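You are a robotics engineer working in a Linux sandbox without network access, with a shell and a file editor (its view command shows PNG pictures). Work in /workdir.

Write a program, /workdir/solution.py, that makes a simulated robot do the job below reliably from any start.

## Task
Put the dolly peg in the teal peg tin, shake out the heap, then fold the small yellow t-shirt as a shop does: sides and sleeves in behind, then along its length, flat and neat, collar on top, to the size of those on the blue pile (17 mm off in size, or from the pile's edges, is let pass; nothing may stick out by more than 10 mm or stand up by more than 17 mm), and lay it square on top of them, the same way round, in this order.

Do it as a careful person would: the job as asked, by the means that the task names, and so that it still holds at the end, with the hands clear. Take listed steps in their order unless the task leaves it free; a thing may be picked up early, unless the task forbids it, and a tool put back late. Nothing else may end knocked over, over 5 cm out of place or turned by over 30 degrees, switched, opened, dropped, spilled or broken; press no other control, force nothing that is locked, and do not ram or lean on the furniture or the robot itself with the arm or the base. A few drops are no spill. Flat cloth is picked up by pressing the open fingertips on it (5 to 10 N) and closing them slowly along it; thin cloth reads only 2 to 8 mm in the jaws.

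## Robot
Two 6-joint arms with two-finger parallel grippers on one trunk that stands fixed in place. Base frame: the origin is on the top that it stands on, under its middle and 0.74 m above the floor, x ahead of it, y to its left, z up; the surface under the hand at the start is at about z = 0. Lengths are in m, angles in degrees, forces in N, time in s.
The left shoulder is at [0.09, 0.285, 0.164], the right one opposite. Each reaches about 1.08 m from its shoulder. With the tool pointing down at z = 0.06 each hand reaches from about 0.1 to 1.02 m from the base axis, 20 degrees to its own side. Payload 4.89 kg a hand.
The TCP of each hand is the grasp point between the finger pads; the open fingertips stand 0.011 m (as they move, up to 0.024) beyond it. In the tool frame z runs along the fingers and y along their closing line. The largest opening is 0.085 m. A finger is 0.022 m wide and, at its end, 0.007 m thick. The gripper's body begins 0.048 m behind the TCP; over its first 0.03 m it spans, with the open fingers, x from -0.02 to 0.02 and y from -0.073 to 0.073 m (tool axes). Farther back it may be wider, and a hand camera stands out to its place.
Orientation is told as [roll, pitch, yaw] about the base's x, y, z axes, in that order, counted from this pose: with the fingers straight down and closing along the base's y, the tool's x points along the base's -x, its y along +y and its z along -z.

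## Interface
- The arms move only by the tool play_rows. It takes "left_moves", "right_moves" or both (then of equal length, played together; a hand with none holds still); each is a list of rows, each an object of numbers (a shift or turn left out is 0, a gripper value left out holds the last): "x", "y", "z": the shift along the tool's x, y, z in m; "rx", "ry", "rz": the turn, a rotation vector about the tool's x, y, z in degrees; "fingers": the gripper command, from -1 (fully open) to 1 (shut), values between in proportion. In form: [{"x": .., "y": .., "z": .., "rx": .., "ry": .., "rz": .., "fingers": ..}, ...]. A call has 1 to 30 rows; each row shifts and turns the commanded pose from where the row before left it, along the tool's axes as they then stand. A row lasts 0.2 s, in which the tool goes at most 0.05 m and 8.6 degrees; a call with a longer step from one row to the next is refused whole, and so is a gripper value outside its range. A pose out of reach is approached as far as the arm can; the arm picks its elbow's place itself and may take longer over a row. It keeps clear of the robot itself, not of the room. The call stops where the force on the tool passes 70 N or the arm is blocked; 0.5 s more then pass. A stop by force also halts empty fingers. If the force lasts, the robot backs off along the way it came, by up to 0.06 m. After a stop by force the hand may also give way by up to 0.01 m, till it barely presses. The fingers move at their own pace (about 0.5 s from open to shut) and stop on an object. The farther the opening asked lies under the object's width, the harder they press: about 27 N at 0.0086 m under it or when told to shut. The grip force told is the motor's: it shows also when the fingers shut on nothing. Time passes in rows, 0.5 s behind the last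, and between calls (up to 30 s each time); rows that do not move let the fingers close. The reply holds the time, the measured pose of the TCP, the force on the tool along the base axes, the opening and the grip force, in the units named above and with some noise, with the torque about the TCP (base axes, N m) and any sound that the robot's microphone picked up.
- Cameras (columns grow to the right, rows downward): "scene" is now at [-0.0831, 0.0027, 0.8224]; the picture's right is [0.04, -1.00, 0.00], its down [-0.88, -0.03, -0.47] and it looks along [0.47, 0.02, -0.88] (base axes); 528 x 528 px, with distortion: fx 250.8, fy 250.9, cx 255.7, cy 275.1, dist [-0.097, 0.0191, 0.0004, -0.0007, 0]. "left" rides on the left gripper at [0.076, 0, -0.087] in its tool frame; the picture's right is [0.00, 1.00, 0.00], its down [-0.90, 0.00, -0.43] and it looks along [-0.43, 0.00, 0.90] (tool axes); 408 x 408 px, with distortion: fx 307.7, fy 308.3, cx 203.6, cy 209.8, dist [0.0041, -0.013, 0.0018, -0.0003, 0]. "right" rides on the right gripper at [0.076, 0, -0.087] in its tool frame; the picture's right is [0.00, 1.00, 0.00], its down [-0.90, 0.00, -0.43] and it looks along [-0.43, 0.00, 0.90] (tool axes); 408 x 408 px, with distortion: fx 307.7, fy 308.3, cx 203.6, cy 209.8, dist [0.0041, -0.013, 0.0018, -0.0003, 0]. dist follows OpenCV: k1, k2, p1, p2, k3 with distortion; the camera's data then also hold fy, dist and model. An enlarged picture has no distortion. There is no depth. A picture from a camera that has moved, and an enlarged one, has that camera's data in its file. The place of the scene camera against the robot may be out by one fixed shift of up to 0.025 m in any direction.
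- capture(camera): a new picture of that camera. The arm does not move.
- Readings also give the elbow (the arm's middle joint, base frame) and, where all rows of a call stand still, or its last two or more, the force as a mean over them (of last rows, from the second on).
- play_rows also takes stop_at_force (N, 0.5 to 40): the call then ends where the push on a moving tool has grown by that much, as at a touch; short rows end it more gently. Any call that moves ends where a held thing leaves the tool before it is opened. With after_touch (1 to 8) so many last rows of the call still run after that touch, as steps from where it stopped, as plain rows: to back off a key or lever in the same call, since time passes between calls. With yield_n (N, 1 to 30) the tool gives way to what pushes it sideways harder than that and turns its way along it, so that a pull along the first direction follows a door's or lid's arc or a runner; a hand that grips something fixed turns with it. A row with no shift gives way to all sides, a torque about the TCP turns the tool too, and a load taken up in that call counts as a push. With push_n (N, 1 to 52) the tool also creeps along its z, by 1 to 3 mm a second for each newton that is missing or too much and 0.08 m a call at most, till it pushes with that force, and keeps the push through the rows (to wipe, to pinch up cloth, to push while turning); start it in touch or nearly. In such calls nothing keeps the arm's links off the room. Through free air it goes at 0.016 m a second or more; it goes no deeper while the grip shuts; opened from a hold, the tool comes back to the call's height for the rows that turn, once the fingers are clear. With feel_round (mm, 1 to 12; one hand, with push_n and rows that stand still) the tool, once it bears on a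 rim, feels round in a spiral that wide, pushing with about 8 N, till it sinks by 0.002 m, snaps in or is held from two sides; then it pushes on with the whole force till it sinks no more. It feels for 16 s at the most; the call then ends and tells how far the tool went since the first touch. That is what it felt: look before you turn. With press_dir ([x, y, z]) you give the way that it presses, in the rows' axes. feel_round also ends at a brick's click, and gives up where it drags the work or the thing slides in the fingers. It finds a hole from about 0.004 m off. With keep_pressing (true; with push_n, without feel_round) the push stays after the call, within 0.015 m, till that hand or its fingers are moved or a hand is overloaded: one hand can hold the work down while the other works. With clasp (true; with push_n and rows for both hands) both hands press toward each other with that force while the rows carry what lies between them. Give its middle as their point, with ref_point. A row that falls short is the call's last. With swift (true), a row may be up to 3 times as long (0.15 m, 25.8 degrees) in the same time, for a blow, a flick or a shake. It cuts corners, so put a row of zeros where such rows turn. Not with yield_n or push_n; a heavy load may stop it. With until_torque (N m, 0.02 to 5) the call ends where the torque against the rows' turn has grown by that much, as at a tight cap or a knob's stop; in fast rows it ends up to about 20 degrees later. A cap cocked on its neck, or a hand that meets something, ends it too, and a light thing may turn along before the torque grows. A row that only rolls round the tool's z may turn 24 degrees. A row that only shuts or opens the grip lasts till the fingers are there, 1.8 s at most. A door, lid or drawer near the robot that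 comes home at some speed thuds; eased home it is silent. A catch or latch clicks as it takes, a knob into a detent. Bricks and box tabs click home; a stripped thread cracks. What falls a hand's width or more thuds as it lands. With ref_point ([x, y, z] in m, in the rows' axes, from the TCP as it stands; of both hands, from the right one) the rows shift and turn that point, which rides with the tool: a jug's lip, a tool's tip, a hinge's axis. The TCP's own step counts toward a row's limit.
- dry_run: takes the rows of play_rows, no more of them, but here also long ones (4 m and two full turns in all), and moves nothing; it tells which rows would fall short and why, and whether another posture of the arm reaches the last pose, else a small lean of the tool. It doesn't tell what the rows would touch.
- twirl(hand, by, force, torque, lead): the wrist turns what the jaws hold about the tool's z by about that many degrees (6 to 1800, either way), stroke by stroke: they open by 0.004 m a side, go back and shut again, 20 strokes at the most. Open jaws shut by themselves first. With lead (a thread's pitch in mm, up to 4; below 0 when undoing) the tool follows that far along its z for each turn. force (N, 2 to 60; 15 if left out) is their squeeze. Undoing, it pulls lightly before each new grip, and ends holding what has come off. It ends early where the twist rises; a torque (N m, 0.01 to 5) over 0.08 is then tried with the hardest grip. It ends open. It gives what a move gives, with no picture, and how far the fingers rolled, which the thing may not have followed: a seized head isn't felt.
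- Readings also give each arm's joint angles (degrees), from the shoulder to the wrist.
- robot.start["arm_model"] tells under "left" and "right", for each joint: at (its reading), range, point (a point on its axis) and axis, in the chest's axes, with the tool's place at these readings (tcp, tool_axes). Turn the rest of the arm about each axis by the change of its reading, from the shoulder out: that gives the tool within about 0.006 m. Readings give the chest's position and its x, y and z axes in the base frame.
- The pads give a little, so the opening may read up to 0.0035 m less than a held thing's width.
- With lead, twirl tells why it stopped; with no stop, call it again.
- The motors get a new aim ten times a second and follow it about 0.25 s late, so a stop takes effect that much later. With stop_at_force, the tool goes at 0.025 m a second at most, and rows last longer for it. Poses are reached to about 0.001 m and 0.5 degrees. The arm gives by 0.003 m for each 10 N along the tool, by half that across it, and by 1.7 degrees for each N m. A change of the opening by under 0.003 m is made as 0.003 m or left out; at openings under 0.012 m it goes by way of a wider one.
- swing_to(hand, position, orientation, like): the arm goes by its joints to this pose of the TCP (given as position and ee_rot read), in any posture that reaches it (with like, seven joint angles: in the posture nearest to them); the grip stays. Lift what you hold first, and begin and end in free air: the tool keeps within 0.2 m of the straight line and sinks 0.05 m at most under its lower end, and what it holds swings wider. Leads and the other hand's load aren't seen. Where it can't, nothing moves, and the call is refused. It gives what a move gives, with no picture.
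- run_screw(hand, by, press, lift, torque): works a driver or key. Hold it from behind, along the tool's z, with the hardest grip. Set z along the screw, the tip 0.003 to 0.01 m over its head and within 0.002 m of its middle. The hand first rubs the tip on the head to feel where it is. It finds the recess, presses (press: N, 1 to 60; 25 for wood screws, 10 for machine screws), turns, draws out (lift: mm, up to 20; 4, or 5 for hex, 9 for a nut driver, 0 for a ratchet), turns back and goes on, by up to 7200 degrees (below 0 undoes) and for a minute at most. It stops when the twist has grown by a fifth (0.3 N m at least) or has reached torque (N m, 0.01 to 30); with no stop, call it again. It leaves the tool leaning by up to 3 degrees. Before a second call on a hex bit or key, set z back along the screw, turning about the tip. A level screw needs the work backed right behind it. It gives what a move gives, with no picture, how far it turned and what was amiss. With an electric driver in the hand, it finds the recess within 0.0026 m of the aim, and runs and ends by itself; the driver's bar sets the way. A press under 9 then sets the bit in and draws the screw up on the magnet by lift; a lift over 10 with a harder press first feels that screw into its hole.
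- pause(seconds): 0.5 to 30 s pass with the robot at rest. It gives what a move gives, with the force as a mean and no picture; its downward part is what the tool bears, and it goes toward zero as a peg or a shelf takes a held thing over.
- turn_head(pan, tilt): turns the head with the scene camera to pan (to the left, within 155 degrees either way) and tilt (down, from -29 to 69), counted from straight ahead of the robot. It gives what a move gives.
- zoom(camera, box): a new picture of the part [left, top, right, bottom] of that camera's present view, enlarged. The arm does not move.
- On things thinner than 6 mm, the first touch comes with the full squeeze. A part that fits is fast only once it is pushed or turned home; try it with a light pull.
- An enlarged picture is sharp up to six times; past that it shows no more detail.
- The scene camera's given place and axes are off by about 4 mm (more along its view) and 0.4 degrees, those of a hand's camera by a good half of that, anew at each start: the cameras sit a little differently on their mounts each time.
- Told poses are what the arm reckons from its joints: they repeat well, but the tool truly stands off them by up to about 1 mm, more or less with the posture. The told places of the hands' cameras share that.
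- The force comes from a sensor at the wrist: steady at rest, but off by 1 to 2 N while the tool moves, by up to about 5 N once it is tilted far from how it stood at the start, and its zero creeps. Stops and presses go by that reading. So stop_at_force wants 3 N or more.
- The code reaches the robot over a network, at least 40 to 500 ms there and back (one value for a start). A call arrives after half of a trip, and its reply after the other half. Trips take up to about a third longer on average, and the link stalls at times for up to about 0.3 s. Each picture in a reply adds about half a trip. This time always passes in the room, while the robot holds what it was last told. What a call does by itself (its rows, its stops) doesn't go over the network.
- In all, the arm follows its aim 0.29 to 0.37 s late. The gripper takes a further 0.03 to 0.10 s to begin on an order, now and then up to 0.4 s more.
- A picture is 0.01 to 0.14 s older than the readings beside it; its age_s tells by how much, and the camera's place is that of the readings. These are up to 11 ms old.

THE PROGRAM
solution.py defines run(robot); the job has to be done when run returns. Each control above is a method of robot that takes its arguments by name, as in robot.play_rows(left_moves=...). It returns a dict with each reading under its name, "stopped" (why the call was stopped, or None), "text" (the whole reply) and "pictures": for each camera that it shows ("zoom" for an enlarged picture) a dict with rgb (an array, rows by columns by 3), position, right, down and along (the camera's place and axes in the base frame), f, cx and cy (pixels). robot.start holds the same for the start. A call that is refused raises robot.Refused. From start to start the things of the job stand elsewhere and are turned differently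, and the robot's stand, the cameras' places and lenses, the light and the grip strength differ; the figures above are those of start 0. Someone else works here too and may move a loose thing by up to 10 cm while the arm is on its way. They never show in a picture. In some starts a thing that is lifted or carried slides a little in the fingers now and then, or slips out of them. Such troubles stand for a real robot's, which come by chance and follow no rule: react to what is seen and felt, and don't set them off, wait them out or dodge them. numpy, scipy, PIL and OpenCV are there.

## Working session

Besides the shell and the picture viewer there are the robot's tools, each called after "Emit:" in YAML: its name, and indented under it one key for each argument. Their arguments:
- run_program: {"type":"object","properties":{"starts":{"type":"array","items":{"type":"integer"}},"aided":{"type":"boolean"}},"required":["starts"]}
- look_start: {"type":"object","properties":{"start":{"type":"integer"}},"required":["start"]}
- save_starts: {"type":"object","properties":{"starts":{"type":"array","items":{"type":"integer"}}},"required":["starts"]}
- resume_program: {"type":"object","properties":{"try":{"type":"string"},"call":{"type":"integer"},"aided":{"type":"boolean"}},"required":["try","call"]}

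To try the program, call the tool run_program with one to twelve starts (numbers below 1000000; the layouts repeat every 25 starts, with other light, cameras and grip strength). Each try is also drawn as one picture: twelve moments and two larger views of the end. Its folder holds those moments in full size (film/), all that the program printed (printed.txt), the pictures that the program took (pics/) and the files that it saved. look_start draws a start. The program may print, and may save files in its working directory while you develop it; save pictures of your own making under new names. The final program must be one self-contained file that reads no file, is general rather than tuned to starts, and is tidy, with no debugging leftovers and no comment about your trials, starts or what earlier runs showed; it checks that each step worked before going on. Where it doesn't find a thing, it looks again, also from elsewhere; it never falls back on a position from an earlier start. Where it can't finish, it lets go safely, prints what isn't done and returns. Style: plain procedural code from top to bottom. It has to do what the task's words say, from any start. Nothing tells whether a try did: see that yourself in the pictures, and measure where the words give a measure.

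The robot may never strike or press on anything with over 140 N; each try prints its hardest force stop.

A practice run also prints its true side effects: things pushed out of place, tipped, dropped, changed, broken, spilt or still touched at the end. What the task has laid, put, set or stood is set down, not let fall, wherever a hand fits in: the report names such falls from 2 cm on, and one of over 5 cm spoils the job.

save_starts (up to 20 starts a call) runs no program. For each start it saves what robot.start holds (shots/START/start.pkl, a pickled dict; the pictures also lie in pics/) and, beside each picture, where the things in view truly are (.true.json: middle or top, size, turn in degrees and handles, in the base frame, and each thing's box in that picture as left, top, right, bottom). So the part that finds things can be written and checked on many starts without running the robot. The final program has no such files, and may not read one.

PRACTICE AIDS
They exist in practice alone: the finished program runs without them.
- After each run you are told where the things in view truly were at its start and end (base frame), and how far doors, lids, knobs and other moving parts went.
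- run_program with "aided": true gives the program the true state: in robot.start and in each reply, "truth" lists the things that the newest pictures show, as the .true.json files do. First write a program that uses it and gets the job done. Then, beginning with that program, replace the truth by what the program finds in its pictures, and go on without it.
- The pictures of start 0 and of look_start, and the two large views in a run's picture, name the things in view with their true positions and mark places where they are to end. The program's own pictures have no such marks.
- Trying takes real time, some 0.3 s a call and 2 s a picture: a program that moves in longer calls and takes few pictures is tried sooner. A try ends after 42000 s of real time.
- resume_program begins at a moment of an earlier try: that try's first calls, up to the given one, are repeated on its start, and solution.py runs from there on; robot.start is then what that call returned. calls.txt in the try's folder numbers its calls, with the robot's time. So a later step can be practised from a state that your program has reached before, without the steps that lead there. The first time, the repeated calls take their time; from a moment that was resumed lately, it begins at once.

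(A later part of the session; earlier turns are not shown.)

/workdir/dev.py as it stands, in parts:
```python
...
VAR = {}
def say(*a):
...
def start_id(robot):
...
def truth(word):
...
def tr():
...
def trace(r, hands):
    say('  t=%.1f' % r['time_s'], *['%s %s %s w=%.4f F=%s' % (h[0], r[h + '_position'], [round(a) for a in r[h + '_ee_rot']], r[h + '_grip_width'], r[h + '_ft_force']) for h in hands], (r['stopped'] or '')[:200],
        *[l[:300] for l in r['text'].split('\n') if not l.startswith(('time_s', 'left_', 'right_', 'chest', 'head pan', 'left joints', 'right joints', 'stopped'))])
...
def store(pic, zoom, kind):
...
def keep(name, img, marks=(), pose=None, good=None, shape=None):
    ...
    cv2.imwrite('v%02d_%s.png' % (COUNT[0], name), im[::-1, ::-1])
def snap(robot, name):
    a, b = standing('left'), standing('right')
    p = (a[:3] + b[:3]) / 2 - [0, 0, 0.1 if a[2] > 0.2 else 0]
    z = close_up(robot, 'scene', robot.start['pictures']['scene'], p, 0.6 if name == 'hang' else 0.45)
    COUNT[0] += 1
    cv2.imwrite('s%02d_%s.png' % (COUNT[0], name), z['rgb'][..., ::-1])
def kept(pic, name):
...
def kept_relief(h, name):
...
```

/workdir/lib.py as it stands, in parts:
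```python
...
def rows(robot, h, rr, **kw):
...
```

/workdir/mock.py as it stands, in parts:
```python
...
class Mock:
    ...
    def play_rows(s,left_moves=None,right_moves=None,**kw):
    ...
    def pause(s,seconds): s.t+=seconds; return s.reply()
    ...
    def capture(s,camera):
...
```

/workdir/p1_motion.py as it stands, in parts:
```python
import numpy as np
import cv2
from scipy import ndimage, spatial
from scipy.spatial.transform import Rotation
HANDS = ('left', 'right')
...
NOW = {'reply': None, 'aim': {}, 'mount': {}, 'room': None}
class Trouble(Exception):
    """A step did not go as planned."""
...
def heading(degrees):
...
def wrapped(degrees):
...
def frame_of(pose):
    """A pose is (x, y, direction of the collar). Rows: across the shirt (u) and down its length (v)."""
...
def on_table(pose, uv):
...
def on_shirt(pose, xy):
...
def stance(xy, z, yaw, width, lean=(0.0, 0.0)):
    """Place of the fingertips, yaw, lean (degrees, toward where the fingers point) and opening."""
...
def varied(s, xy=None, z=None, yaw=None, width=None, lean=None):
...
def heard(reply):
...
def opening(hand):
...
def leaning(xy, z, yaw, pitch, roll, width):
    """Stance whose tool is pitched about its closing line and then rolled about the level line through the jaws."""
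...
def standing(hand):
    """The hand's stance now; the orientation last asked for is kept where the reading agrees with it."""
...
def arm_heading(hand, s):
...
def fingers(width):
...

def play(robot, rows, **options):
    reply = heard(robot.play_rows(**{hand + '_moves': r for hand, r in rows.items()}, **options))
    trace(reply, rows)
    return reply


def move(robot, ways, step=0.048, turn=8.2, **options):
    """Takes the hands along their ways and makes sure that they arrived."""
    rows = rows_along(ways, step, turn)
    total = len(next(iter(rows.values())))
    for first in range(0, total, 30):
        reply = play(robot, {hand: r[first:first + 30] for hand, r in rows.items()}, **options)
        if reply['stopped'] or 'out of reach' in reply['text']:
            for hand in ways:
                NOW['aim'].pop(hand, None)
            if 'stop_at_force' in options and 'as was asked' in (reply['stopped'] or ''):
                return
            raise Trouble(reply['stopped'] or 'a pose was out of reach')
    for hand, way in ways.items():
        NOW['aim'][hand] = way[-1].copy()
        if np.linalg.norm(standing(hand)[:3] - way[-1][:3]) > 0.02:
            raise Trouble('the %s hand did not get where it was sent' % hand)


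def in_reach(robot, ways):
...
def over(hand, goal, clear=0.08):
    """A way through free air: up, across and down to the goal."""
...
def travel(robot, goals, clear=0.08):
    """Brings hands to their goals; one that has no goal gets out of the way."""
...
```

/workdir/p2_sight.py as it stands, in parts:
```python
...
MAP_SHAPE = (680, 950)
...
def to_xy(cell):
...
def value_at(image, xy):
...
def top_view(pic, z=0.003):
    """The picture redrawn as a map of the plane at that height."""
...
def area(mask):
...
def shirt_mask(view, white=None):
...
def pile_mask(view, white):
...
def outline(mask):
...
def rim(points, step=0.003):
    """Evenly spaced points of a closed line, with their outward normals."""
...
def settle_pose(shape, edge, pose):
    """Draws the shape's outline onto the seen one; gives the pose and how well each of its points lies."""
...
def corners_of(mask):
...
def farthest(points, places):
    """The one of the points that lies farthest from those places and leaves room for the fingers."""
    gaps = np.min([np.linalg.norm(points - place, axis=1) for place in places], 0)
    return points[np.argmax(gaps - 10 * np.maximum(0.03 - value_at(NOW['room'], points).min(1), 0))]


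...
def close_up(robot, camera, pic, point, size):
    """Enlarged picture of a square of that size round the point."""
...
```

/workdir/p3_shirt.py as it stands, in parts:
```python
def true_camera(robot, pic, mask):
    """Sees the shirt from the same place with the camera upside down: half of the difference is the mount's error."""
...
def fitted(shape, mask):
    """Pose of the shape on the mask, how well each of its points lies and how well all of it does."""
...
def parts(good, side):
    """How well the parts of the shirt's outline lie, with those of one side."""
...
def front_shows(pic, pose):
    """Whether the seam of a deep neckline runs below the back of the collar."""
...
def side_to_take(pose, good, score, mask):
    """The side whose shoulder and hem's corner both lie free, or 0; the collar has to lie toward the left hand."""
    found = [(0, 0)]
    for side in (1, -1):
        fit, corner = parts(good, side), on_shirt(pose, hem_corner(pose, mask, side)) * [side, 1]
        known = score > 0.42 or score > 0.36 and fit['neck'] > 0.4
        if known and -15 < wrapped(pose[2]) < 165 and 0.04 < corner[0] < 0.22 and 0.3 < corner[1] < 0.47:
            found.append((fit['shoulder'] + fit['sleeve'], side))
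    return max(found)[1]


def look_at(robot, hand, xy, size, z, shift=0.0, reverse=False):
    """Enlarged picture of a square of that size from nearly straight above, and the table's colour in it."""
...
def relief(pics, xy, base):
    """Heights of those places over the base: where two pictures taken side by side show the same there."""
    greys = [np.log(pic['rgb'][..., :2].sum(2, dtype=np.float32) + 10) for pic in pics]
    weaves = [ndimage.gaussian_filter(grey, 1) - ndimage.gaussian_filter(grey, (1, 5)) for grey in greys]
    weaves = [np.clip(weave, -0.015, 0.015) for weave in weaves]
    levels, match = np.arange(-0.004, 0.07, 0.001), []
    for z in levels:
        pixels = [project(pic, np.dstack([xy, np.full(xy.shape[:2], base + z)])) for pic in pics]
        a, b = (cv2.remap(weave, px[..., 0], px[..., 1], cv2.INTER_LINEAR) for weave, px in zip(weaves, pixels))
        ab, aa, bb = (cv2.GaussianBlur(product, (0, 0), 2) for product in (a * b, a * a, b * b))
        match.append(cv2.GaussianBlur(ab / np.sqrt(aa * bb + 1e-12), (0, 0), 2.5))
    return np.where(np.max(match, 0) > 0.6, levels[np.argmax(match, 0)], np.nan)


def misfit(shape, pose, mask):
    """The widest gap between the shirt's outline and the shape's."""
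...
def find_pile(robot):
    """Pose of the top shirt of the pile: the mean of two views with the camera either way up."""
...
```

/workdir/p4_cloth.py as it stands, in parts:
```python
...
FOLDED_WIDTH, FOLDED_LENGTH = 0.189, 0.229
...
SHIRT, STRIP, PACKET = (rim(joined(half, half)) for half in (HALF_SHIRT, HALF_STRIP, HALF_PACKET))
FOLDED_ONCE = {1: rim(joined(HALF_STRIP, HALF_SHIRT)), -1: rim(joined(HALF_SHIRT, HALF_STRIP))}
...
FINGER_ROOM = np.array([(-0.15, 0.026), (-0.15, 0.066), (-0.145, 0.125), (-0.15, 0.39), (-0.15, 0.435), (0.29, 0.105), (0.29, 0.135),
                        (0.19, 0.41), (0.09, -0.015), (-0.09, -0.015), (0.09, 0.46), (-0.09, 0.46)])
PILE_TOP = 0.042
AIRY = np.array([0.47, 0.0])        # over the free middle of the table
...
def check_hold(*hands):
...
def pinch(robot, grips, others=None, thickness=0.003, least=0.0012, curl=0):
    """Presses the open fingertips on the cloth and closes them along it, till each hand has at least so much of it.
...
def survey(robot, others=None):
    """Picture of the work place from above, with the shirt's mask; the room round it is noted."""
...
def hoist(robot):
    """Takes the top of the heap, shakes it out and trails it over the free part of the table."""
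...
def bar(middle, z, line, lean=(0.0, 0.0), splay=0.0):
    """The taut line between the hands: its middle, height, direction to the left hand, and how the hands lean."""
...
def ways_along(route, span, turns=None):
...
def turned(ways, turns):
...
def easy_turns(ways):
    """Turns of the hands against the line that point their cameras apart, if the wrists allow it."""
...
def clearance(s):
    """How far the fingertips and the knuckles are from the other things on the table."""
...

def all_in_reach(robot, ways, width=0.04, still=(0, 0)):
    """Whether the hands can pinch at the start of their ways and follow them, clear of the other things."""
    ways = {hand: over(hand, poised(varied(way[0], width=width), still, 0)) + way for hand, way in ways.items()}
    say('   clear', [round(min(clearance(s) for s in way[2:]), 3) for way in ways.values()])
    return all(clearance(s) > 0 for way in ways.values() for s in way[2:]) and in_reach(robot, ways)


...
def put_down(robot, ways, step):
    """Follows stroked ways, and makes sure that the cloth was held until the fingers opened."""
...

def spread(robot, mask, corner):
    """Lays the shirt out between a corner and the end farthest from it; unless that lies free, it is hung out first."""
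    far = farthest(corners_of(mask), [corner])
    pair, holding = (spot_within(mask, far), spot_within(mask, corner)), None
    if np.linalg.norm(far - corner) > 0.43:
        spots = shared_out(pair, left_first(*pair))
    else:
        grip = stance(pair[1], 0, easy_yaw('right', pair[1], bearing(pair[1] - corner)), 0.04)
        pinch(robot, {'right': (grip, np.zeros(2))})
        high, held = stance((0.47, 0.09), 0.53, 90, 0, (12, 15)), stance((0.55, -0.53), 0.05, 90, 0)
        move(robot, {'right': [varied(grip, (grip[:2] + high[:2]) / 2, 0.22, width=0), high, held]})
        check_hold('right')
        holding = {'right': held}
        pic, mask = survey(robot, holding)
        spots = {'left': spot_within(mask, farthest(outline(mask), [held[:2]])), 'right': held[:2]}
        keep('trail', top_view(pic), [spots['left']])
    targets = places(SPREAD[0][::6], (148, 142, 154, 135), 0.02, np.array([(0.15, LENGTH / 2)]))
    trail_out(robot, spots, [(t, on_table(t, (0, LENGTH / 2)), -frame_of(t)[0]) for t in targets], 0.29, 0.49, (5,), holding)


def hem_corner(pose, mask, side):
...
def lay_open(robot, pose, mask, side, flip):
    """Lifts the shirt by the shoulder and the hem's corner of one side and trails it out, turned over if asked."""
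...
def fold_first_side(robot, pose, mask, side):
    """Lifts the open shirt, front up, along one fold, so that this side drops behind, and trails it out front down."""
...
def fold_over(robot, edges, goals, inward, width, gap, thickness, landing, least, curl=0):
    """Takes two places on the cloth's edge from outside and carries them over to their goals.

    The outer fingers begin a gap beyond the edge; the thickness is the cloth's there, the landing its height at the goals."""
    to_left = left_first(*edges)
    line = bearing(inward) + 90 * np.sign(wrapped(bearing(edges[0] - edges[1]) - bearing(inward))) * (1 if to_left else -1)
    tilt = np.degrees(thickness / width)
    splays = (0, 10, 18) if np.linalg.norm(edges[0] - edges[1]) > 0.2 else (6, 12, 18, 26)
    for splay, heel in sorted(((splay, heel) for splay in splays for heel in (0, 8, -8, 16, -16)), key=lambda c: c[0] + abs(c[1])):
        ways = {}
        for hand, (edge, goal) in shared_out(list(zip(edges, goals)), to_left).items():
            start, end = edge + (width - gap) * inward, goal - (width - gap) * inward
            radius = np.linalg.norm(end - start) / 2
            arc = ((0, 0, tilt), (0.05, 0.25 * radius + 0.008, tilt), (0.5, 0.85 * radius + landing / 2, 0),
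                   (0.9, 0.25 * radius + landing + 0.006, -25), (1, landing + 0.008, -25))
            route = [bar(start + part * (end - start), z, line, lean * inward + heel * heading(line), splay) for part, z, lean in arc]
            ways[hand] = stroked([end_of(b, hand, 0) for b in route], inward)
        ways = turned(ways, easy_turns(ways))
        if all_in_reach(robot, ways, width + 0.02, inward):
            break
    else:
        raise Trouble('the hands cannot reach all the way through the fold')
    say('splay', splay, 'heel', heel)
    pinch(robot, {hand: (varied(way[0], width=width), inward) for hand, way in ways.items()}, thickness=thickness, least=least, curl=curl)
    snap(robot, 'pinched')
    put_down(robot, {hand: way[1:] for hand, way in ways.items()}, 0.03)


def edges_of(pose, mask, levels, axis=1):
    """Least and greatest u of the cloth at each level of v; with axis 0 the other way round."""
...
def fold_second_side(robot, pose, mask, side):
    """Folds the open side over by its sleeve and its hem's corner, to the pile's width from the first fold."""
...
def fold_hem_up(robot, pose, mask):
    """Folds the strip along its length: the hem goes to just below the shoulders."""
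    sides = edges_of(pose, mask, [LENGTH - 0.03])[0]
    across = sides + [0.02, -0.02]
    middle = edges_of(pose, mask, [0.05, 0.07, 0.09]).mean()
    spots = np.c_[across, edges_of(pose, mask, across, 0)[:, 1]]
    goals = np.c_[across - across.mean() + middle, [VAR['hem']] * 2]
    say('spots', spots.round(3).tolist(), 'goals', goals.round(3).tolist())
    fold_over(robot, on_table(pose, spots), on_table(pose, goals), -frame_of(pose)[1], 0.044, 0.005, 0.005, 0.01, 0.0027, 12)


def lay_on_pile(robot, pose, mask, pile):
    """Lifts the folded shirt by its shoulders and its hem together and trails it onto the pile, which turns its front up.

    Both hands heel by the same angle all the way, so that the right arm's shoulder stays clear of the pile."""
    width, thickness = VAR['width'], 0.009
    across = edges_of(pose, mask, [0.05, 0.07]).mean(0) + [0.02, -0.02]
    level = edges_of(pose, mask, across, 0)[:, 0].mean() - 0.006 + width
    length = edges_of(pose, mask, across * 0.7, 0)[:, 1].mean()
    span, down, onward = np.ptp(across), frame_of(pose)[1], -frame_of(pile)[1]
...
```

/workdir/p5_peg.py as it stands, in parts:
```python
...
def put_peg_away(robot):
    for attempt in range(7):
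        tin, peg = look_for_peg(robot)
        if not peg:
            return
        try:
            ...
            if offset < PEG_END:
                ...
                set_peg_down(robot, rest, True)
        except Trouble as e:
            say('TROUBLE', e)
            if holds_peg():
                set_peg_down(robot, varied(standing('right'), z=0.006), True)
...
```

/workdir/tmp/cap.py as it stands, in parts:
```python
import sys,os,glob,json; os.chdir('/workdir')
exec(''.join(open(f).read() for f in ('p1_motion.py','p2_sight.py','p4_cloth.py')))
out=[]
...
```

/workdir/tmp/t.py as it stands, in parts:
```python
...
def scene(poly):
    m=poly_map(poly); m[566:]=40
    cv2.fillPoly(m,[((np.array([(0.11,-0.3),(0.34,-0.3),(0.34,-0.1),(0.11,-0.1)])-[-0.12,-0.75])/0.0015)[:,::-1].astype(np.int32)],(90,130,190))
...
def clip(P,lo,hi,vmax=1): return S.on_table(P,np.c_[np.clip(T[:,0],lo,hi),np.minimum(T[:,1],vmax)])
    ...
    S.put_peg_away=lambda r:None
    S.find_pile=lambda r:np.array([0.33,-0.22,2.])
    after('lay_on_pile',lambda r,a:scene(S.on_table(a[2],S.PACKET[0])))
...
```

```bash
cd /workdir && grep -l "== pile \[  0.2932\|== pile \[ 0.3236" runs/02[579]_*/log.txt; grep -h "== pile \[  0.2932\|== pile \[ 0.3236" runs/02[579]_*/log.txt | cut -c1-200
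python3 - <<'E'
import re
def sub(f,a,b):
    s=open(f).read(); assert s.count(a)==1,(f,a,s.count(a)); open(f,'w').write(s.replace(a,b))
# motion: broken calls
sub('p1_motion.py','''def play(robot, rows, **options):
    reply = heard(robot.play_rows(**{hand + '_moves': r for hand, r in rows.items()}, **options))
    trace(reply, rows)
    return reply
''','''def play(robot, rows, **options):
    try:
        reply = heard(robot.play_rows(**{hand + '_moves': r for hand, r in rows.items()}, **options))
    except robot.Refused:
        reply = heard(dict(robot.pause(seconds=0.5), stopped=BROKEN_OFF))
    trace(reply, rows)
    return reply
''')
sub('p1_motion.py','''def move(robot, ways, step=0.048, turn=8.2, **options):
    """Takes the hands along their ways and makes sure that they arrived."""''','''def move(robot, ways, step=0.048, turn=8.2, resumes=2, **options):
    """Takes the hands along their ways and makes sure that they arrived; a call that is broken off is taken up again."""''')
sub('p1_motion.py','''            raise Trouble(reply['stopped'] or 'a pose was out of reach')
''','''            if reply['stopped'] == BROKEN_OFF and resumes:
                hand = max(ways, key=lambda h: np.ptp(ways[h], axis=0)[:3].max())
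                nearest = np.argmin(np.linalg.norm((ways[hand] - standing(hand))[:, :3], axis=1))
                return move(robot, {hand: way[nearest:] for hand, way in ways.items()}, step, turn, resumes - 1, **options)
            raise Trouble(reply['stopped'] or 'a pose was out of reach')
''')
sub('p1_motion.py',"NOW = {","BROKEN_OFF = 'the call was broken off'\nNOW = {")
sub('p2_sight.py',"gaps - 10 * np.maximum(0.03 - value_at(NOW['room'], points).min(1), 0))]","gaps - (value_at(NOW['room'], points) < [0.045, 0.025]).any(1))]")
# cloth
sub('p4_cloth.py','''def all_in_reach(robot, ways, width=0.04, still=(0, 0)):''','''def all_in_reach(robot, ways, width=0.04, still=(0, 0), least=0.0):''')
sub('p4_cloth.py',"all(clearance(s) > 0 for","all(clearance(s) > least for")
sub('p4_cloth.py',"all_in_reach(robot, ways, width + 0.02, inward)","all_in_reach(robot, ways, width + 0.02, inward, -0.015)")
sub('p4_cloth.py',"(0.09, -0.015), (-0.09, -0.015)","(0.095, -0.03), (-0.095, -0.03)")
sub('p4_cloth.py','''def spread(robot, mask, corner):
    """Lays the shirt out between a corner and the end farthest from it; unless that lies free, it is hung out first."""''','''def spread(robot, mask, corner, hang_first):
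    """Lays the shirt out between a corner and the end farthest from it; tells whether it was hung out by that corner first."""''')
sub('p4_cloth.py',"if np.linalg.norm(far - corner) > 0.43:","if np.linalg.norm(far - corner) > 0.43 and not hang_first:")
sub('p4_cloth.py',"0.29, 0.49, (5,), holding)\n","0.29, 0.49, (5,), holding)\n    return holding is not None\n")
sub('p4_cloth.py',"[VAR['hem']] * 2]","[0.043, 0.043]]")
s=open('p4_cloth.py').read()
a=s.index("def lay_on_pile")
s=s[:a]+'''def shoulder_gap(s, xy):
    """How far the place lies before the axis of the right arm's shoulder when its hand is at the stance."""
    return (xy - [0.06, -0.42]) @ heading(arm_heading('right', s))


def lay_on_pile(robot, pose, mask, pile):
    """Lifts the folded shirt by its shoulders and its hem together and trails it onto the pile, which turns its front up.

    The fold is dragged a little all the way down, so that neither layer is left slack.
    Both hands heel by one angle, which turns the right arm's shoulder away from the cloth."""
    across = edges_of(pose, mask, [0.05, 0.07]).mean(0) + [0.02, -0.02]
    top, length = edges_of(pose, mask, across, 0)[:, 0].mean(), edges_of(pose, mask, across * 0.7, 0)[:, 1].mean()
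    width, thickness = np.clip(0.066 + 1.7 * (length - top - 0.225), 0.06, 0.08), 0.009
    level, down, tilt = top - 0.006 + width, frame_of(pose)[1], np.degrees(thickness / width)
    line, last_line, end = pose[2] % 360 - 90, pile[2] + 90, level - 0.011 + (0.234 - length) / 2
    say('across', across.round(3), 'level %.3f length %.3f width %.3f' % (level, length, width))
    carry = [(on_table(pose, (across.mean(), v)), z, line, lean) for v, z, lean in ((level, 0, tilt), (level + 0.01, 0.04, tilt), (length - 0.02, 0.19, 0))]
    carry += [(AIRY - [0.05, 0.04], 0.26, (line + last_line) / 2, 0), (on_table(pile, (0, 0)), 0.26, last_line, -10)]
    path = [(0.17, 0.2, 32)] * 3 + [(0.18, 0.166, 35), (0.128, 0.152, 40), (0.08, 0.126, 44), (0.045, 0.095, 48), (0.016, 0.06, 48)]
    path += [(0, 0.024, 48)] * 3 + [(-width - 0.006, 0.03, 48), (-width - 0.016, 0.08, 48)]
    options = []
    for heel, splay, most in itertools.product((10, 18, 26, 34), (3, 10, 18), (0.18, 0.165, 0.15)):
        steps = carry + [(on_table(pile, (0, end + min(back, most))), PILE_TOP + z, last_line, -lean) for back, z, lean in path]
        route = [bar(xy, z, angle, lean * heading(angle - 90) - heel * heading(angle), splay) for xy, z, angle, lean in steps]
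        ways = ways_along(route, np.ptp(across) + 0.004)
        gap = shoulder_gap(ways['right'][8], on_table(pile, (FOLDED_WIDTH / 2, end + most)))
        options.append((heel + splay + 1000 * (max(0.078 - gap, 0) - 1.5 * most) + VAR.get('heel', 0) * (heel != 26), ways, (heel, splay, most, gap)))
    for _, ways, what in sorted(options, key=lambda option: option[0]):
        ways = turned({hand: way[:-4] + [varied(s, width=0.024) for s in way[-4:]] for hand, way in ways.items()}, easy_turns(ways))
        if all_in_reach(robot, {hand: [way[k] for k in (0, 2, 3, 4, 8, 11, 13, 17)] for hand, way in ways.items()}, width, down, -0.025):
            break
    else:
        raise Trouble('the hands cannot reach all the way to the pile')
    say('splay %d heel %d most %.3f gap %.3f' % (what[1], what[0], *what[2:]))
    pinch(robot, {hand: (varied(way[0], width=width), down) for hand, way in ways.items()}, thickness=thickness, least=0.0045)
    move(robot, {hand: way[1:5] for hand, way in ways.items()}, step=0.04)
    check_hold(*HANDS)
    snap(robot, 'carry'); tr()
    put_down(robot, {hand: way[5:] for hand, way in ways.items()}, 0.03)


def pat(robot, spots):
    """Presses the cloth on the pile down at those places; the hand leans away from the robot."""
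    for yaw, pitch in ((45, 20), (30, 28), (60, 28), (45, 36), (15, 36)):
        downs = [leaning(spot, PILE_TOP + 0.009 + 0.0002 * pitch, yaw, pitch, 0, 0.026) for spot in spots]
        if in_reach(robot, {'right': over('right', downs[0], 0.1) + [varied(s, z=z) for s in downs for z in (0.1, s[2])]}):
            say('pat', yaw, pitch)
            travel(robot, {'right': varied(downs[0], z=0.1)})
            for down in downs:
                up = varied(down, z=0.1)
                move(robot, {'right': [up, up] + [down] * 4 + [up]}, step=0.03)
            return
'''
open('p4_cloth.py','w').write(s)
sub('p1_motion.py',"import numpy as np\nimport cv2\n","import itertools\n\nimport cv2\nimport numpy as np\n")
E
cat > p6_job.py <<'E'


# ---------------------------------------------------------------- the job

TIME_FOR_TRIES = 1250       # no new beginning is made with the shirt after so many seconds
OFF_AT_MOST, OUT_AT_MOST, UP_AT_MOST = 0.017, 0.01, 0.017


def let_go(robot):
    """Lowers what the hands hold, from up high onto the free part of the table, and opens them."""
    heard(robot.pause(seconds=0.5))
    shut = {hand: varied(standing(hand), width=0) for hand in HANDS if opening(hand) < 0.02}
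    if not shut:
        return
    middle = np.mean([s[:3] for s in shut.values()], 0)
    shift = (AIRY - middle[:2]) * (middle[2] > 0.1)
    try:
        move(robot, {hand: [varied(s, s[:2] + shift)] for hand, s in shut.items()})
        move(robot, {hand: [varied(s, s[:2] + shift, min(s[2], 0.025))] for hand, s in shut.items()}, stop_at_force=5)
    except Trouble as trouble:
        print('While letting go: %s.' % trouble)
    play(robot, {hand: [{'fingers': fingers(0.05)}] for hand in shut})
    NOW['aim'].clear()


def examine(robot, shape, pose, z, name):
    """Looks closely at the cloth that should lie as the shape; gives its pose and its mask."""
    points = on_table(pose, shape[0])
    zoom, white = look_at(robot, 'left', (points.max(0) + points.min(0)) / 2, np.ptp(points, axis=0).max() + 0.09, z)
    mask = shirt_mask(top_view(zoom, z), white)
    found = fitted(shape, mask)[0]
    if abs(wrapped(found[2] - pose[2])) > 30:
        found = settle_pose(shape, rim(outline(mask)), pose)[0]
    seen(name, zoom, white, z, shape, pose, found, mask)
    return found, mask


def open_up(robot, heaped):
    """Works on the shirt till it lies open and flat, front up; gives its pose, its mask and a side that lies free."""
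    opened, setbacks, hung = 0, 0, True
    while NOW['reply']['time_s'] < TIME_FOR_TRIES:
        try:
            if heaped or setbacks > 1:
                say('== hoist')
                hoist(robot)
            released = [standing(hand)[:2] for hand in HANDS]
            pic, mask = survey(robot)
            heaped = area(mask) < 0.02
            if heaped:
                continue
            if 'left' not in NOW['mount']:
                true_camera(robot, pic, mask)
            pose, good, score = fitted(SHIRT, mask)
            side = 0 if setbacks == 1 else side_to_take(pose, good, score, mask)
            fit_seen(pic, mask, pose, good, score, side)
            if not side:
                say('== spread')
                hung = spread(robot, mask, farthest(corners_of(mask), released), not hung or setbacks == 1 and not opened)
            else:
                front = front_shows(close_up(robot, 'left', pic, np.r_[on_table(pose, (0, 0.04)), 0], 0.2), pose)
                if opened and front and area(mask) > 0.115 and min(parts(good, side).values()) > max(0.8 - 0.12 * opened, 0.3):
                    return *examine(robot, SHIRT, pose, 0.004, 'open'), side
                say('== open')
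                lay_open(robot, pose, mask, side, not front)
                opened += 1
            setbacks = 0
        except (Trouble, robot.Refused) as trouble:
            say('TROUBLE', trouble)
            print('Opening the shirt: %s.' % trouble)
            let_go(robot)
            setbacks += 1
    raise Trouble('the shirt does not come to lie open')


def fold_up(robot, pose, mask, side):
    """Folds both sides in and then the length, and makes sure of each fold before the next."""
    say('== first', side)
    pose, mask = examine(robot, FOLDED_ONCE[-side], fold_first_side(robot, pose, mask, side), 0.004, 'once')
    widths = np.ptp(edges_of(pose, mask, np.arange(0.26, 0.41, 0.02)), axis=1)
    if not np.all(np.abs(widths - 0.245) < 0.024) or misfit(FOLDED_ONCE[-side], pose, mask) > 0.045:
        raise Trouble('the first side does not lie flat')
    say('== second')
    fold_second_side(robot, pose, mask, side)
    pose, mask = examine(robot, STRIP, pose, 0.008, 'strip')
    if misfit(STRIP, pose, mask) > 0.03:
        raise Trouble('the second side does not lie flat')
    say('== hem')
    fold_hem_up(robot, pose, mask)
    pose, mask = examine(robot, PACKET, pose, 0.014, 'packet')
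    if misfit(PACKET, pose, mask) > 0.025:
        raise Trouble('the length is not folded neatly')
    return pose, mask


def bulges(pics, mask):
    """How far the shirt on the pile stands over its usual height at most, and the places that do, the highest first."""
    box = ndimage.find_objects(mask.astype(int))[0]
    xy = to_xy(np.stack(np.mgrid[box], -1))
    heights = np.where(ndimage.binary_erosion(mask, iterations=4)[box], relief(pics, xy, PILE_TOP), 0)
    kept_relief(heights, 'end')
    rise = ndimage.grey_opening(heights, 8) - np.median(heights[heights > 0])
    highest, spots = rise.max(), []
    rise[~ndimage.binary_erosion(mask, iterations=9)[box]] = 0
    while rise.max() > 0.007 and len(spots) < 6:
        spots.append(xy.reshape(-1, 2)[np.argmax(rise)])
        rise[np.linalg.norm(xy - spots[-1], axis=2) < 0.04] = 0
    say('RELIEF end [%.3f %.3f]' % (np.median(heights[heights > 0]), highest), len(spots))
    return highest, spots


def inspect_pile(robot, pile):
    """How far the shirt's four edges lie outside the pile's, and its bulges."""
    middle, z = on_table(pile, (0, FOLDED_LENGTH / 2)), PILE_TOP + 0.016
    (zoom, white), (other, _) = (look_at(robot, 'right', middle, 0.34, z, shift) for shift in (0, -0.1))
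    view = top_view(zoom, z)
    mask = shirt_mask(view, white)
    uv = on_shirt(pile, outline(mask))
    seen('end', zoom, white, z, PACKET, pile, pile, mask); store(other, None, 'endB'); say('BLUE %.4f' % area(pile_mask(view, white)), 'misfit %.3f' % misfit(PACKET, pile, mask))
    if misfit(PACKET, pile, mask) > 0.035 or area(pile_mask(view, white)) > 0.008:
        raise Trouble('the shirt does not lie square on the pile')
    return np.r_[[-FOLDED_WIDTH / 2, 0] - uv.min(0), uv.max(0) - [FOLDED_WIDTH / 2, FOLDED_LENGTH]], *bulges([zoom, other], mask)


def finish(robot, pile):
    """Pats the shirt on the pile flat and makes sure that it lies as asked; gives its measures."""
    edges, highest, spots = inspect_pile(robot, pile)
    for enough in (0.008, 0.012, 0.014):
        if spots and highest > enough:
            say('== pat')
            pat(robot, spots)
            edges, highest, spots = inspect_pile(robot, pile)
    sizes = edges[:2] + edges[2:]
    measures = 'it is %+.0f mm off in width and %+.0f mm in length, its edges lie %+.0f to %+.0f mm outside the pile\'s and it stands up by %.0f mm' % tuple(
        1000 * np.r_[sizes, edges.min(), edges.max(), highest])
    say('MEASURE', np.round(edges * 1000), round(highest, 3))
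    if max(np.abs(sizes).max(), -edges.min()) > OFF_AT_MOST or edges.max() > OUT_AT_MOST + VAR.get('slack', 0) or highest > UP_AT_MOST:
        raise Trouble(measures)
    return measures


def fold_onto_pile(robot):
    """Where a step goes wrong, the shirt is opened out again and folded anew."""
    heaped = True
    while NOW['reply']['time_s'] < TIME_FOR_TRIES:
        try:
            lie = open_up(robot, heaped)
            heaped = False
            pose, mask = fold_up(robot, *lie)
            heaped = True
            pile = find_pile(robot)
            say('== pile', pile.round(4), truth('blue'))
            lay_on_pile(robot, pose, mask, pile)
            return finish(robot, pile)
        except (Trouble, robot.Refused) as trouble:
            say('FAILED', trouble)
            print('Folding the shirt: %s.' % trouble)
            let_go(robot)
    raise Trouble('there is no time for another try')


def run(robot):
    heard(robot.start)
    setup(robot)
    undone = 'the peg is not put away and the shirt is not folded'
    try:
        put_peg_away(robot)
        undone = 'the shirt does not lie folded on the pile as asked'
        print('Done. The peg is in its tin and the shirt on the pile: %s.' % fold_onto_pile(robot))
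        say('== done')
    except (Trouble, robot.Refused) as trouble:
        print('Not done: %s (%s).' % (undone, trouble))
        let_go(robot)
    try:
        travel(robot, {}, 0.14)
    except Trouble as trouble:
        print('The hands are not back at rest: %s.' % trouble)
E
python3 - <<'E'
def sub(f,a,b):
    s=open(f).read(); assert s.count(a)==1,(f,a,s.count(a)); open(f,'w').write(s.replace(a,b))
sub('/workdir/p3_shirt.py',"levels[np.argmax(match, 0)], np.nan)","levels[np.argmax(match, 0)], 0)")
sub('/workdir/p3_shirt.py',"where two pictures taken side by side show the same there.","where two pictures taken side by side show the same there, else 0.")
sub('/workdir/p5_peg.py',"        except Trouble as e:\n            say('TROUBLE', e)\n","        except Trouble as trouble:\n            say('TROUBLE', trouble)\n            print('Putting the peg away: %s.' % trouble)\n")
sub('/workdir/dev.py',"say('  t=%.1f' % r['time_s'],","say('  t=%.1f' % r['time_s'], '(%d)' % (time.time() % 100000),")
sub('/workdir/dev.py',"def snap(robot, name):\n","def snap(robot, name):\n    if 'scene' not in robot.start['pictures']:\n        return\n")
E
cat >> dev.py <<'E'
def report(pose, mask, name):
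    e = edges_of(pose, mask, np.arange(0.04, 0.42, 0.04))
    uv = on_shirt(pose, outline(mask))
    say('PROFILE', name, np.round(pose, 3).tolist(), 'lo', np.round(e[:, 0] * 1000), 'hi', np.round(e[:, 1] * 1000), 'v', np.round(uv[:, 1].min() * 1000), np.round(uv[:, 1].max() * 1000))
def seen(name, zoom, white, z, shape, pose, found, mask):
    say('SEEN', name, 'score 0', 'misfit %.3f' % misfit(shape, found, mask), 'off', np.round(on_shirt(pose, found[:2]), 3), round(wrapped(found[2] - pose[2]), 1))
    keep(name, top_view(zoom, z), pose=found, shape=shape); kept(dict(zoom, white=white), name); report(found, mask, name)
def fit_seen(pic, mask, pose, good, score, side):
    say('FIT', np.round(pose, 3).tolist(), 'score %.2f area %.4f' % (score, area(mask)), side, {n: round(g, 2) for n, g in parts(good, side or 1).items()})
    keep('fit', top_view(pic), pose=pose, good=good); store(pic, None, 'fit')
def setup(robot):
    global TIME_FOR_TRIES
    TIME_FOR_TRIES = 340
    VAR['slack'] = 0.004
    say('key', start_id(robot), time.time())
E
cat > mk.sh <<'E'
#!/bin/bash
cat p1_motion.py p2_sight.py p4_cloth.py p3_shirt.py p5_peg.py p6_job.py dev.py "$@" > solution.py; python3 -m py_compile solution.py; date
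E
cat > r.py <<'E'
PILE = np.array([0.3344, -0.1891, 9.7433])
def run(robot):
    heard(robot.start)
    NOW['room'] = np.ones(MAP_SHAPE + (2,))
    VAR.update(heel=100)
    try:
        heard(robot.capture(camera='left'))
        pose, mask = examine(robot, STRIP, np.array([0.321, 0.191, 126.744]), 0.008, 'strip')
        fold_hem_up(robot, pose, mask)
        pose, mask = examine(robot, PACKET, pose, 0.014, 'packet')
        lay_on_pile(robot, pose, mask, PILE)
        print(finish(robot, PILE))
    except Exception:
        say(traceback.format_exc()); print('CRASH')
E
./mk.sh; sed -i 's/^    m=poly_map(poly); m\[566:\]=40$/    m=poly_map(poly); m[566:]=40; y=m[...,2]<100/; s/^    return m$/    m[y\&(m[...,0]>60)]=(210,160,60); return m/' tmp/t.py; sed -i "s/np.array(\[0.33,-0.22,2.\])/np.array([0.335,-0.2,0.])/" tmp/t.py; python3 tmp/t.py 0 2>&1 | grep -v ARMS | tail; grep "splay\|FAILED\|BLUE" log.txt | head
```

```text
runs/025_start12/log.txt
runs/025_start15/log.txt
== pile [  0.2932  -0.2638 -10.1602] [{'name': 'folded blue t-shirt', 'centre': [0.176, -0.251, 0.031], 'size': [0.189, 0.229, 0.021], 'yaw': -101.0, 'tilt': 0, 'foot_top_z': [0.021, 0.042]}, {'name':
== pile [ 0.3236 -0.2637 -6.9531] [{'name': 'folded blue t-shirt', 'centre': [0.211, -0.253, 0.031], 'size': [0.189, 0.229, 0.021], 'yaw': -98.0, 'tilt': 0, 'foot_top_z': [0.021, 0.042]}, {'name': 'fo
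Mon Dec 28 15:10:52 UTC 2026
Folding the shirt: it is -25 mm off in width and -31 mm in length, its edges lie -17 to -13 mm outside the pile's and it stands up by -30 mm.
Folding the shirt: it is -25 mm off in width and -31 mm in length, its edges lie -17 to -13 mm outside the pile's and it stands up by -30 mm.
Not done: the shirt does not lie folded on the pile as asked (there is no time for another try).
0 366.5 8
splay 0 heel 0
splay 6 heel 0
splay 3 heel 18 most 0.180 gap 0.076
BLUE 0.0008 misfit 0.020
FAILED it is -25 mm off in width and -31 mm in length, its edges lie -17 to -13 mm outside the pile's and it stands up by -30 mm
splay 0 heel 0
splay 6 heel 0
splay 3 heel 18 most 0.180 gap 0.076
BLUE 0.0008 misfit 0.020
FAILED it is -25 mm off in width and -31 mm in length, its edges lie -17 to -13 mm outside the pile's and it stands up by -30 mm
```

```bash
cd /workdir && ls && cat mk.sh && wc -l p*.py dev.py r.py && cat p1_motion.py
```

```text
__pycache__
core.py
data14.py
dev.py
e.py
e0.py
fit.py
ghost.py
lib.py
log.txt
look.py
mk.sh
mock.py
mont.py
old
p1_motion.py
p2_sight.py
p3_shirt.py
p4_cloth.py
p5_peg.py
p6_job.py
pegrun.py
pics
r.py
runs
scan.py
shots
solution.py
start0
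tl.py
tmp
tools_m.py
vis.py
vm.py
#!/bin/bash
cat p1_motion.py p2_sight.py p4_cloth.py p3_shirt.py p5_peg.py p6_job.py dev.py "$@" > solution.py; python3 -m py_compile solution.py; date
  201 p1_motion.py
  183 p2_sight.py
  122 p3_shirt.py
  407 p4_cloth.py
  177 p5_peg.py
  176 p6_job.py
   10 pegrun.py
   67 dev.py
   14 r.py
 1357 total
import itertools

import cv2
import numpy as np
from scipy import ndimage, spatial
from scipy.spatial.transform import Rotation

HANDS = ('left', 'right')
SIDE = {'left': 1, 'right': -1}
OTHER = {'left': 'right', 'right': 'left'}
OPEN = 0.085
TIP = 0.023         # from the TCP to the ends of the nearly shut fingers
WRIST = 0.265       # from the fingertips to the wrist
BROKEN_OFF = 'the call was broken off'
NOW = {'reply': None, 'aim': {}, 'mount': {}, 'room': None}


class Trouble(Exception):
    """A step did not go as planned."""


# ---------------------------------------------------------------- plane geometry

def unit(v):
    return np.asarray(v, float) / max(np.linalg.norm(v), 1e-9)


def heading(degrees):
    return np.array([np.cos(np.radians(degrees)), np.sin(np.radians(degrees))])


def bearing(v):
    return float(np.degrees(np.arctan2(v[1], v[0])))


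def wrapped(degrees):
    return (degrees + 180) % 360 - 180


def frame_of(pose):
    """A pose is (x, y, direction of the collar). Rows: across the shirt (u) and down its length (v)."""
    return np.array([heading(pose[2] - 90), -heading(pose[2])])


def on_table(pose, uv):
    return np.asarray(pose[:2]) + np.asarray(uv, float) @ frame_of(pose)


def on_shirt(pose, xy):
    return (np.asarray(xy, float) - pose[:2]) @ frame_of(pose).T


# ---------------------------------------------------------------- moving the hands

def stance(xy, z, yaw, width, lean=(0.0, 0.0)):
    """Place of the fingertips, yaw, lean (degrees, toward where the fingers point) and opening."""
    return np.array([xy[0], xy[1], z, yaw, lean[0], lean[1], width], float)


def varied(s, xy=None, z=None, yaw=None, width=None, lean=None):
    return stance(s[:2] if xy is None else xy, s[2] if z is None else z, s[3] if yaw is None else yaw,
                  s[6] if width is None else width, s[4:6] if lean is None else lean)


def tool_axes(s):
    turn = Rotation.from_rotvec([s[5], -s[4], 0], degrees=True) * Rotation.from_euler('z', s[3], degrees=True)
    return turn.as_matrix() * [-1, 1, -1]


def heard(reply):
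    if 'left_position' in reply:
        NOW['reply'] = reply
    return reply


def opening(hand):
    return NOW['reply'][hand + '_grip_width']


def stance_of(tip, axes, width):
    lean = np.degrees(np.arccos(np.clip(-axes[2, 2], -1, 1))) * unit(axes[:2, 2])
    yaw = bearing(-(Rotation.from_rotvec([-lean[1], lean[0], 0], degrees=True).as_matrix() @ axes)[:2, 0])
    return stance(tip, tip[2], yaw, width, lean)


def leaning(xy, z, yaw, pitch, roll, width):
    """Stance whose tool is pitched about its closing line and then rolled about the level line through the jaws."""
    return stance_of(np.r_[xy, z], Rotation.from_euler('ZXY', [yaw, roll, pitch], degrees=True).as_matrix() * [-1, 1, -1], width)


def standing(hand):
    """The hand's stance now; the orientation last asked for is kept where the reading agrees with it."""
    axes = Rotation.from_euler('xyz', NOW['reply'][hand + '_ee_rot'], degrees=True).as_matrix() * [-1, 1, -1]
    s, aim = stance_of(NOW['reply'][hand + '_position'] + TIP * axes[:, 2], axes, opening(hand)), NOW['aim'].get(hand)
    if aim is not None:
        s[6] = aim[6]
        if not NOW['reply'].get('stopped') and abs(wrapped(aim[3] - s[3])) + np.linalg.norm(aim[4:6] - s[4:6]) < 2:
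            s[3:6] = aim[3:6]
    return s


def arm_heading(hand, s):
    wrist = s[:2] - WRIST * tool_axes(s)[:2, 2] - [0.06, 0.42 * SIDE[hand]]
    return bearing(wrist) + SIDE[hand] * np.degrees(np.arcsin(min(0.127 / np.linalg.norm(wrist), 1)))


def wrist_roll(hand, s):
    return wrapped(s[3] - arm_heading(hand, s))


def easy_yaw(hand, xy, yaw):
    """That yaw or its opposite, whichever rolls the wrist less."""
    return yaw if abs(wrist_roll(hand, stance(xy, 0, yaw, 0))) <= 90 else yaw + 180


def fingers(width):
    return float(np.clip(1 - 2 * width / OPEN, -1, 1))


def row_between(a, b):
    before, after = tool_axes(a), tool_axes(b)
    shift = before.T @ (b[:3] - a[:3] - TIP * (after[:, 2] - before[:, 2]))
    return np.r_[shift, Rotation.from_matrix(before.T @ after).as_rotvec(degrees=True)]


def as_row(numbers):
    return dict(zip(('x', 'y', 'z', 'rx', 'ry', 'rz'), np.round(numbers, 6).tolist()))


def rows_along(ways, step, turn):
    """Rows that take the hands through their stances in time with each other."""
    rows = {hand: [] for hand in ways}
    last = {hand: standing(hand) for hand in ways}
    for index in range(max(len(way) for way in ways.values())):
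        legs, count = {}, 1
        for hand, way in ways.items():
            a, b = last[hand].copy(), way[min(index, len(way) - 1)].copy()
            a[3], b[3] = (arm_heading(hand, s) + wrist_roll(hand, s) for s in (a, b))
            parts = np.array([row_between(a + (b - a) * k / 4, a + (b - a) * (k + 1) / 4) for k in range(4)])
            size = max(np.linalg.norm(parts[:, :3], axis=1).max() / step, np.linalg.norm(parts[:, 3:], axis=1).max() / turn)
            count = max(count, int(np.ceil(4 * size)))
            legs[hand], last[hand] = (a, b), b
        for hand, (a, b) in legs.items():
            for k in range(count):
                rows[hand].append(as_row(row_between(a + (b - a) * k / count, a + (b - a) * (k + 1) / count)))
            if abs(b[6] - a[6]) > 0.0005:
                rows[hand][-count]['fingers'] = fingers(b[6])
    return rows


def play(robot, rows, **options):
    try:
        reply = heard(robot.play_rows(**{hand + '_moves': r for hand, r in rows.items()}, **options))
    except robot.Refused:
        reply = heard(dict(robot.pause(seconds=0.5), stopped=BROKEN_OFF))
    trace(reply, rows)
    return reply


def move(robot, ways, step=0.048, turn=8.2, resumes=2, **options):
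    """Takes the hands along their ways and makes sure that they arrived; a call that is broken off is taken up again."""
    rows = rows_along(ways, step, turn)
    total = len(next(iter(rows.values())))
    for first in range(0, total, 30):
        reply = play(robot, {hand: r[first:first + 30] for hand, r in rows.items()}, **options)
        if reply['stopped'] or 'out of reach' in reply['text']:
            for hand in ways:
                NOW['aim'].pop(hand, None)
            if 'stop_at_force' in options and 'as was asked' in (reply['stopped'] or ''):
                return
            if reply['stopped'] == BROKEN_OFF and resumes:
                hand = max(ways, key=lambda h: np.ptp(ways[h], axis=0)[:3].max())
                nearest = np.argmin(np.linalg.norm((ways[hand] - standing(hand))[:, :3], axis=1))
                return move(robot, {hand: way[nearest:] for hand, way in ways.items()}, step, turn, resumes - 1, **options)
            raise Trouble(reply['stopped'] or 'a pose was out of reach')
    for hand, way in ways.items():
        NOW['aim'][hand] = way[-1].copy()
        if np.linalg.norm(standing(hand)[:3] - way[-1][:3]) > 0.02:
            raise Trouble('the %s hand did not get where it was sent' % hand)


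def in_reach(robot, ways):
    rows = rows_along(ways, 0.3, 60)
    text = robot.dry_run(**{hand + '_moves': r for hand, r in rows.items()})['text']
    say('   dry:', text[:170].replace('\n', ' '))
    return 'every row is in reach' in text


def over(hand, goal, clear=0.08):
    """A way through free air: up, across and down to the goal."""
    start = standing(hand)
    return [varied(start, z=max(start[2], clear)), varied(goal, z=max(goal[2], clear)), goal]


def parked(hand):
    return stance((0.42, 0.48 * SIDE[hand]), 0.25, 0, OPEN)


def travel(robot, goals, clear=0.08):
    """Brings hands to their goals; one that has no goal gets out of the way."""
    move(robot, {hand: over(hand, goals.get(hand, parked(hand)), clear) for hand in HANDS})
```

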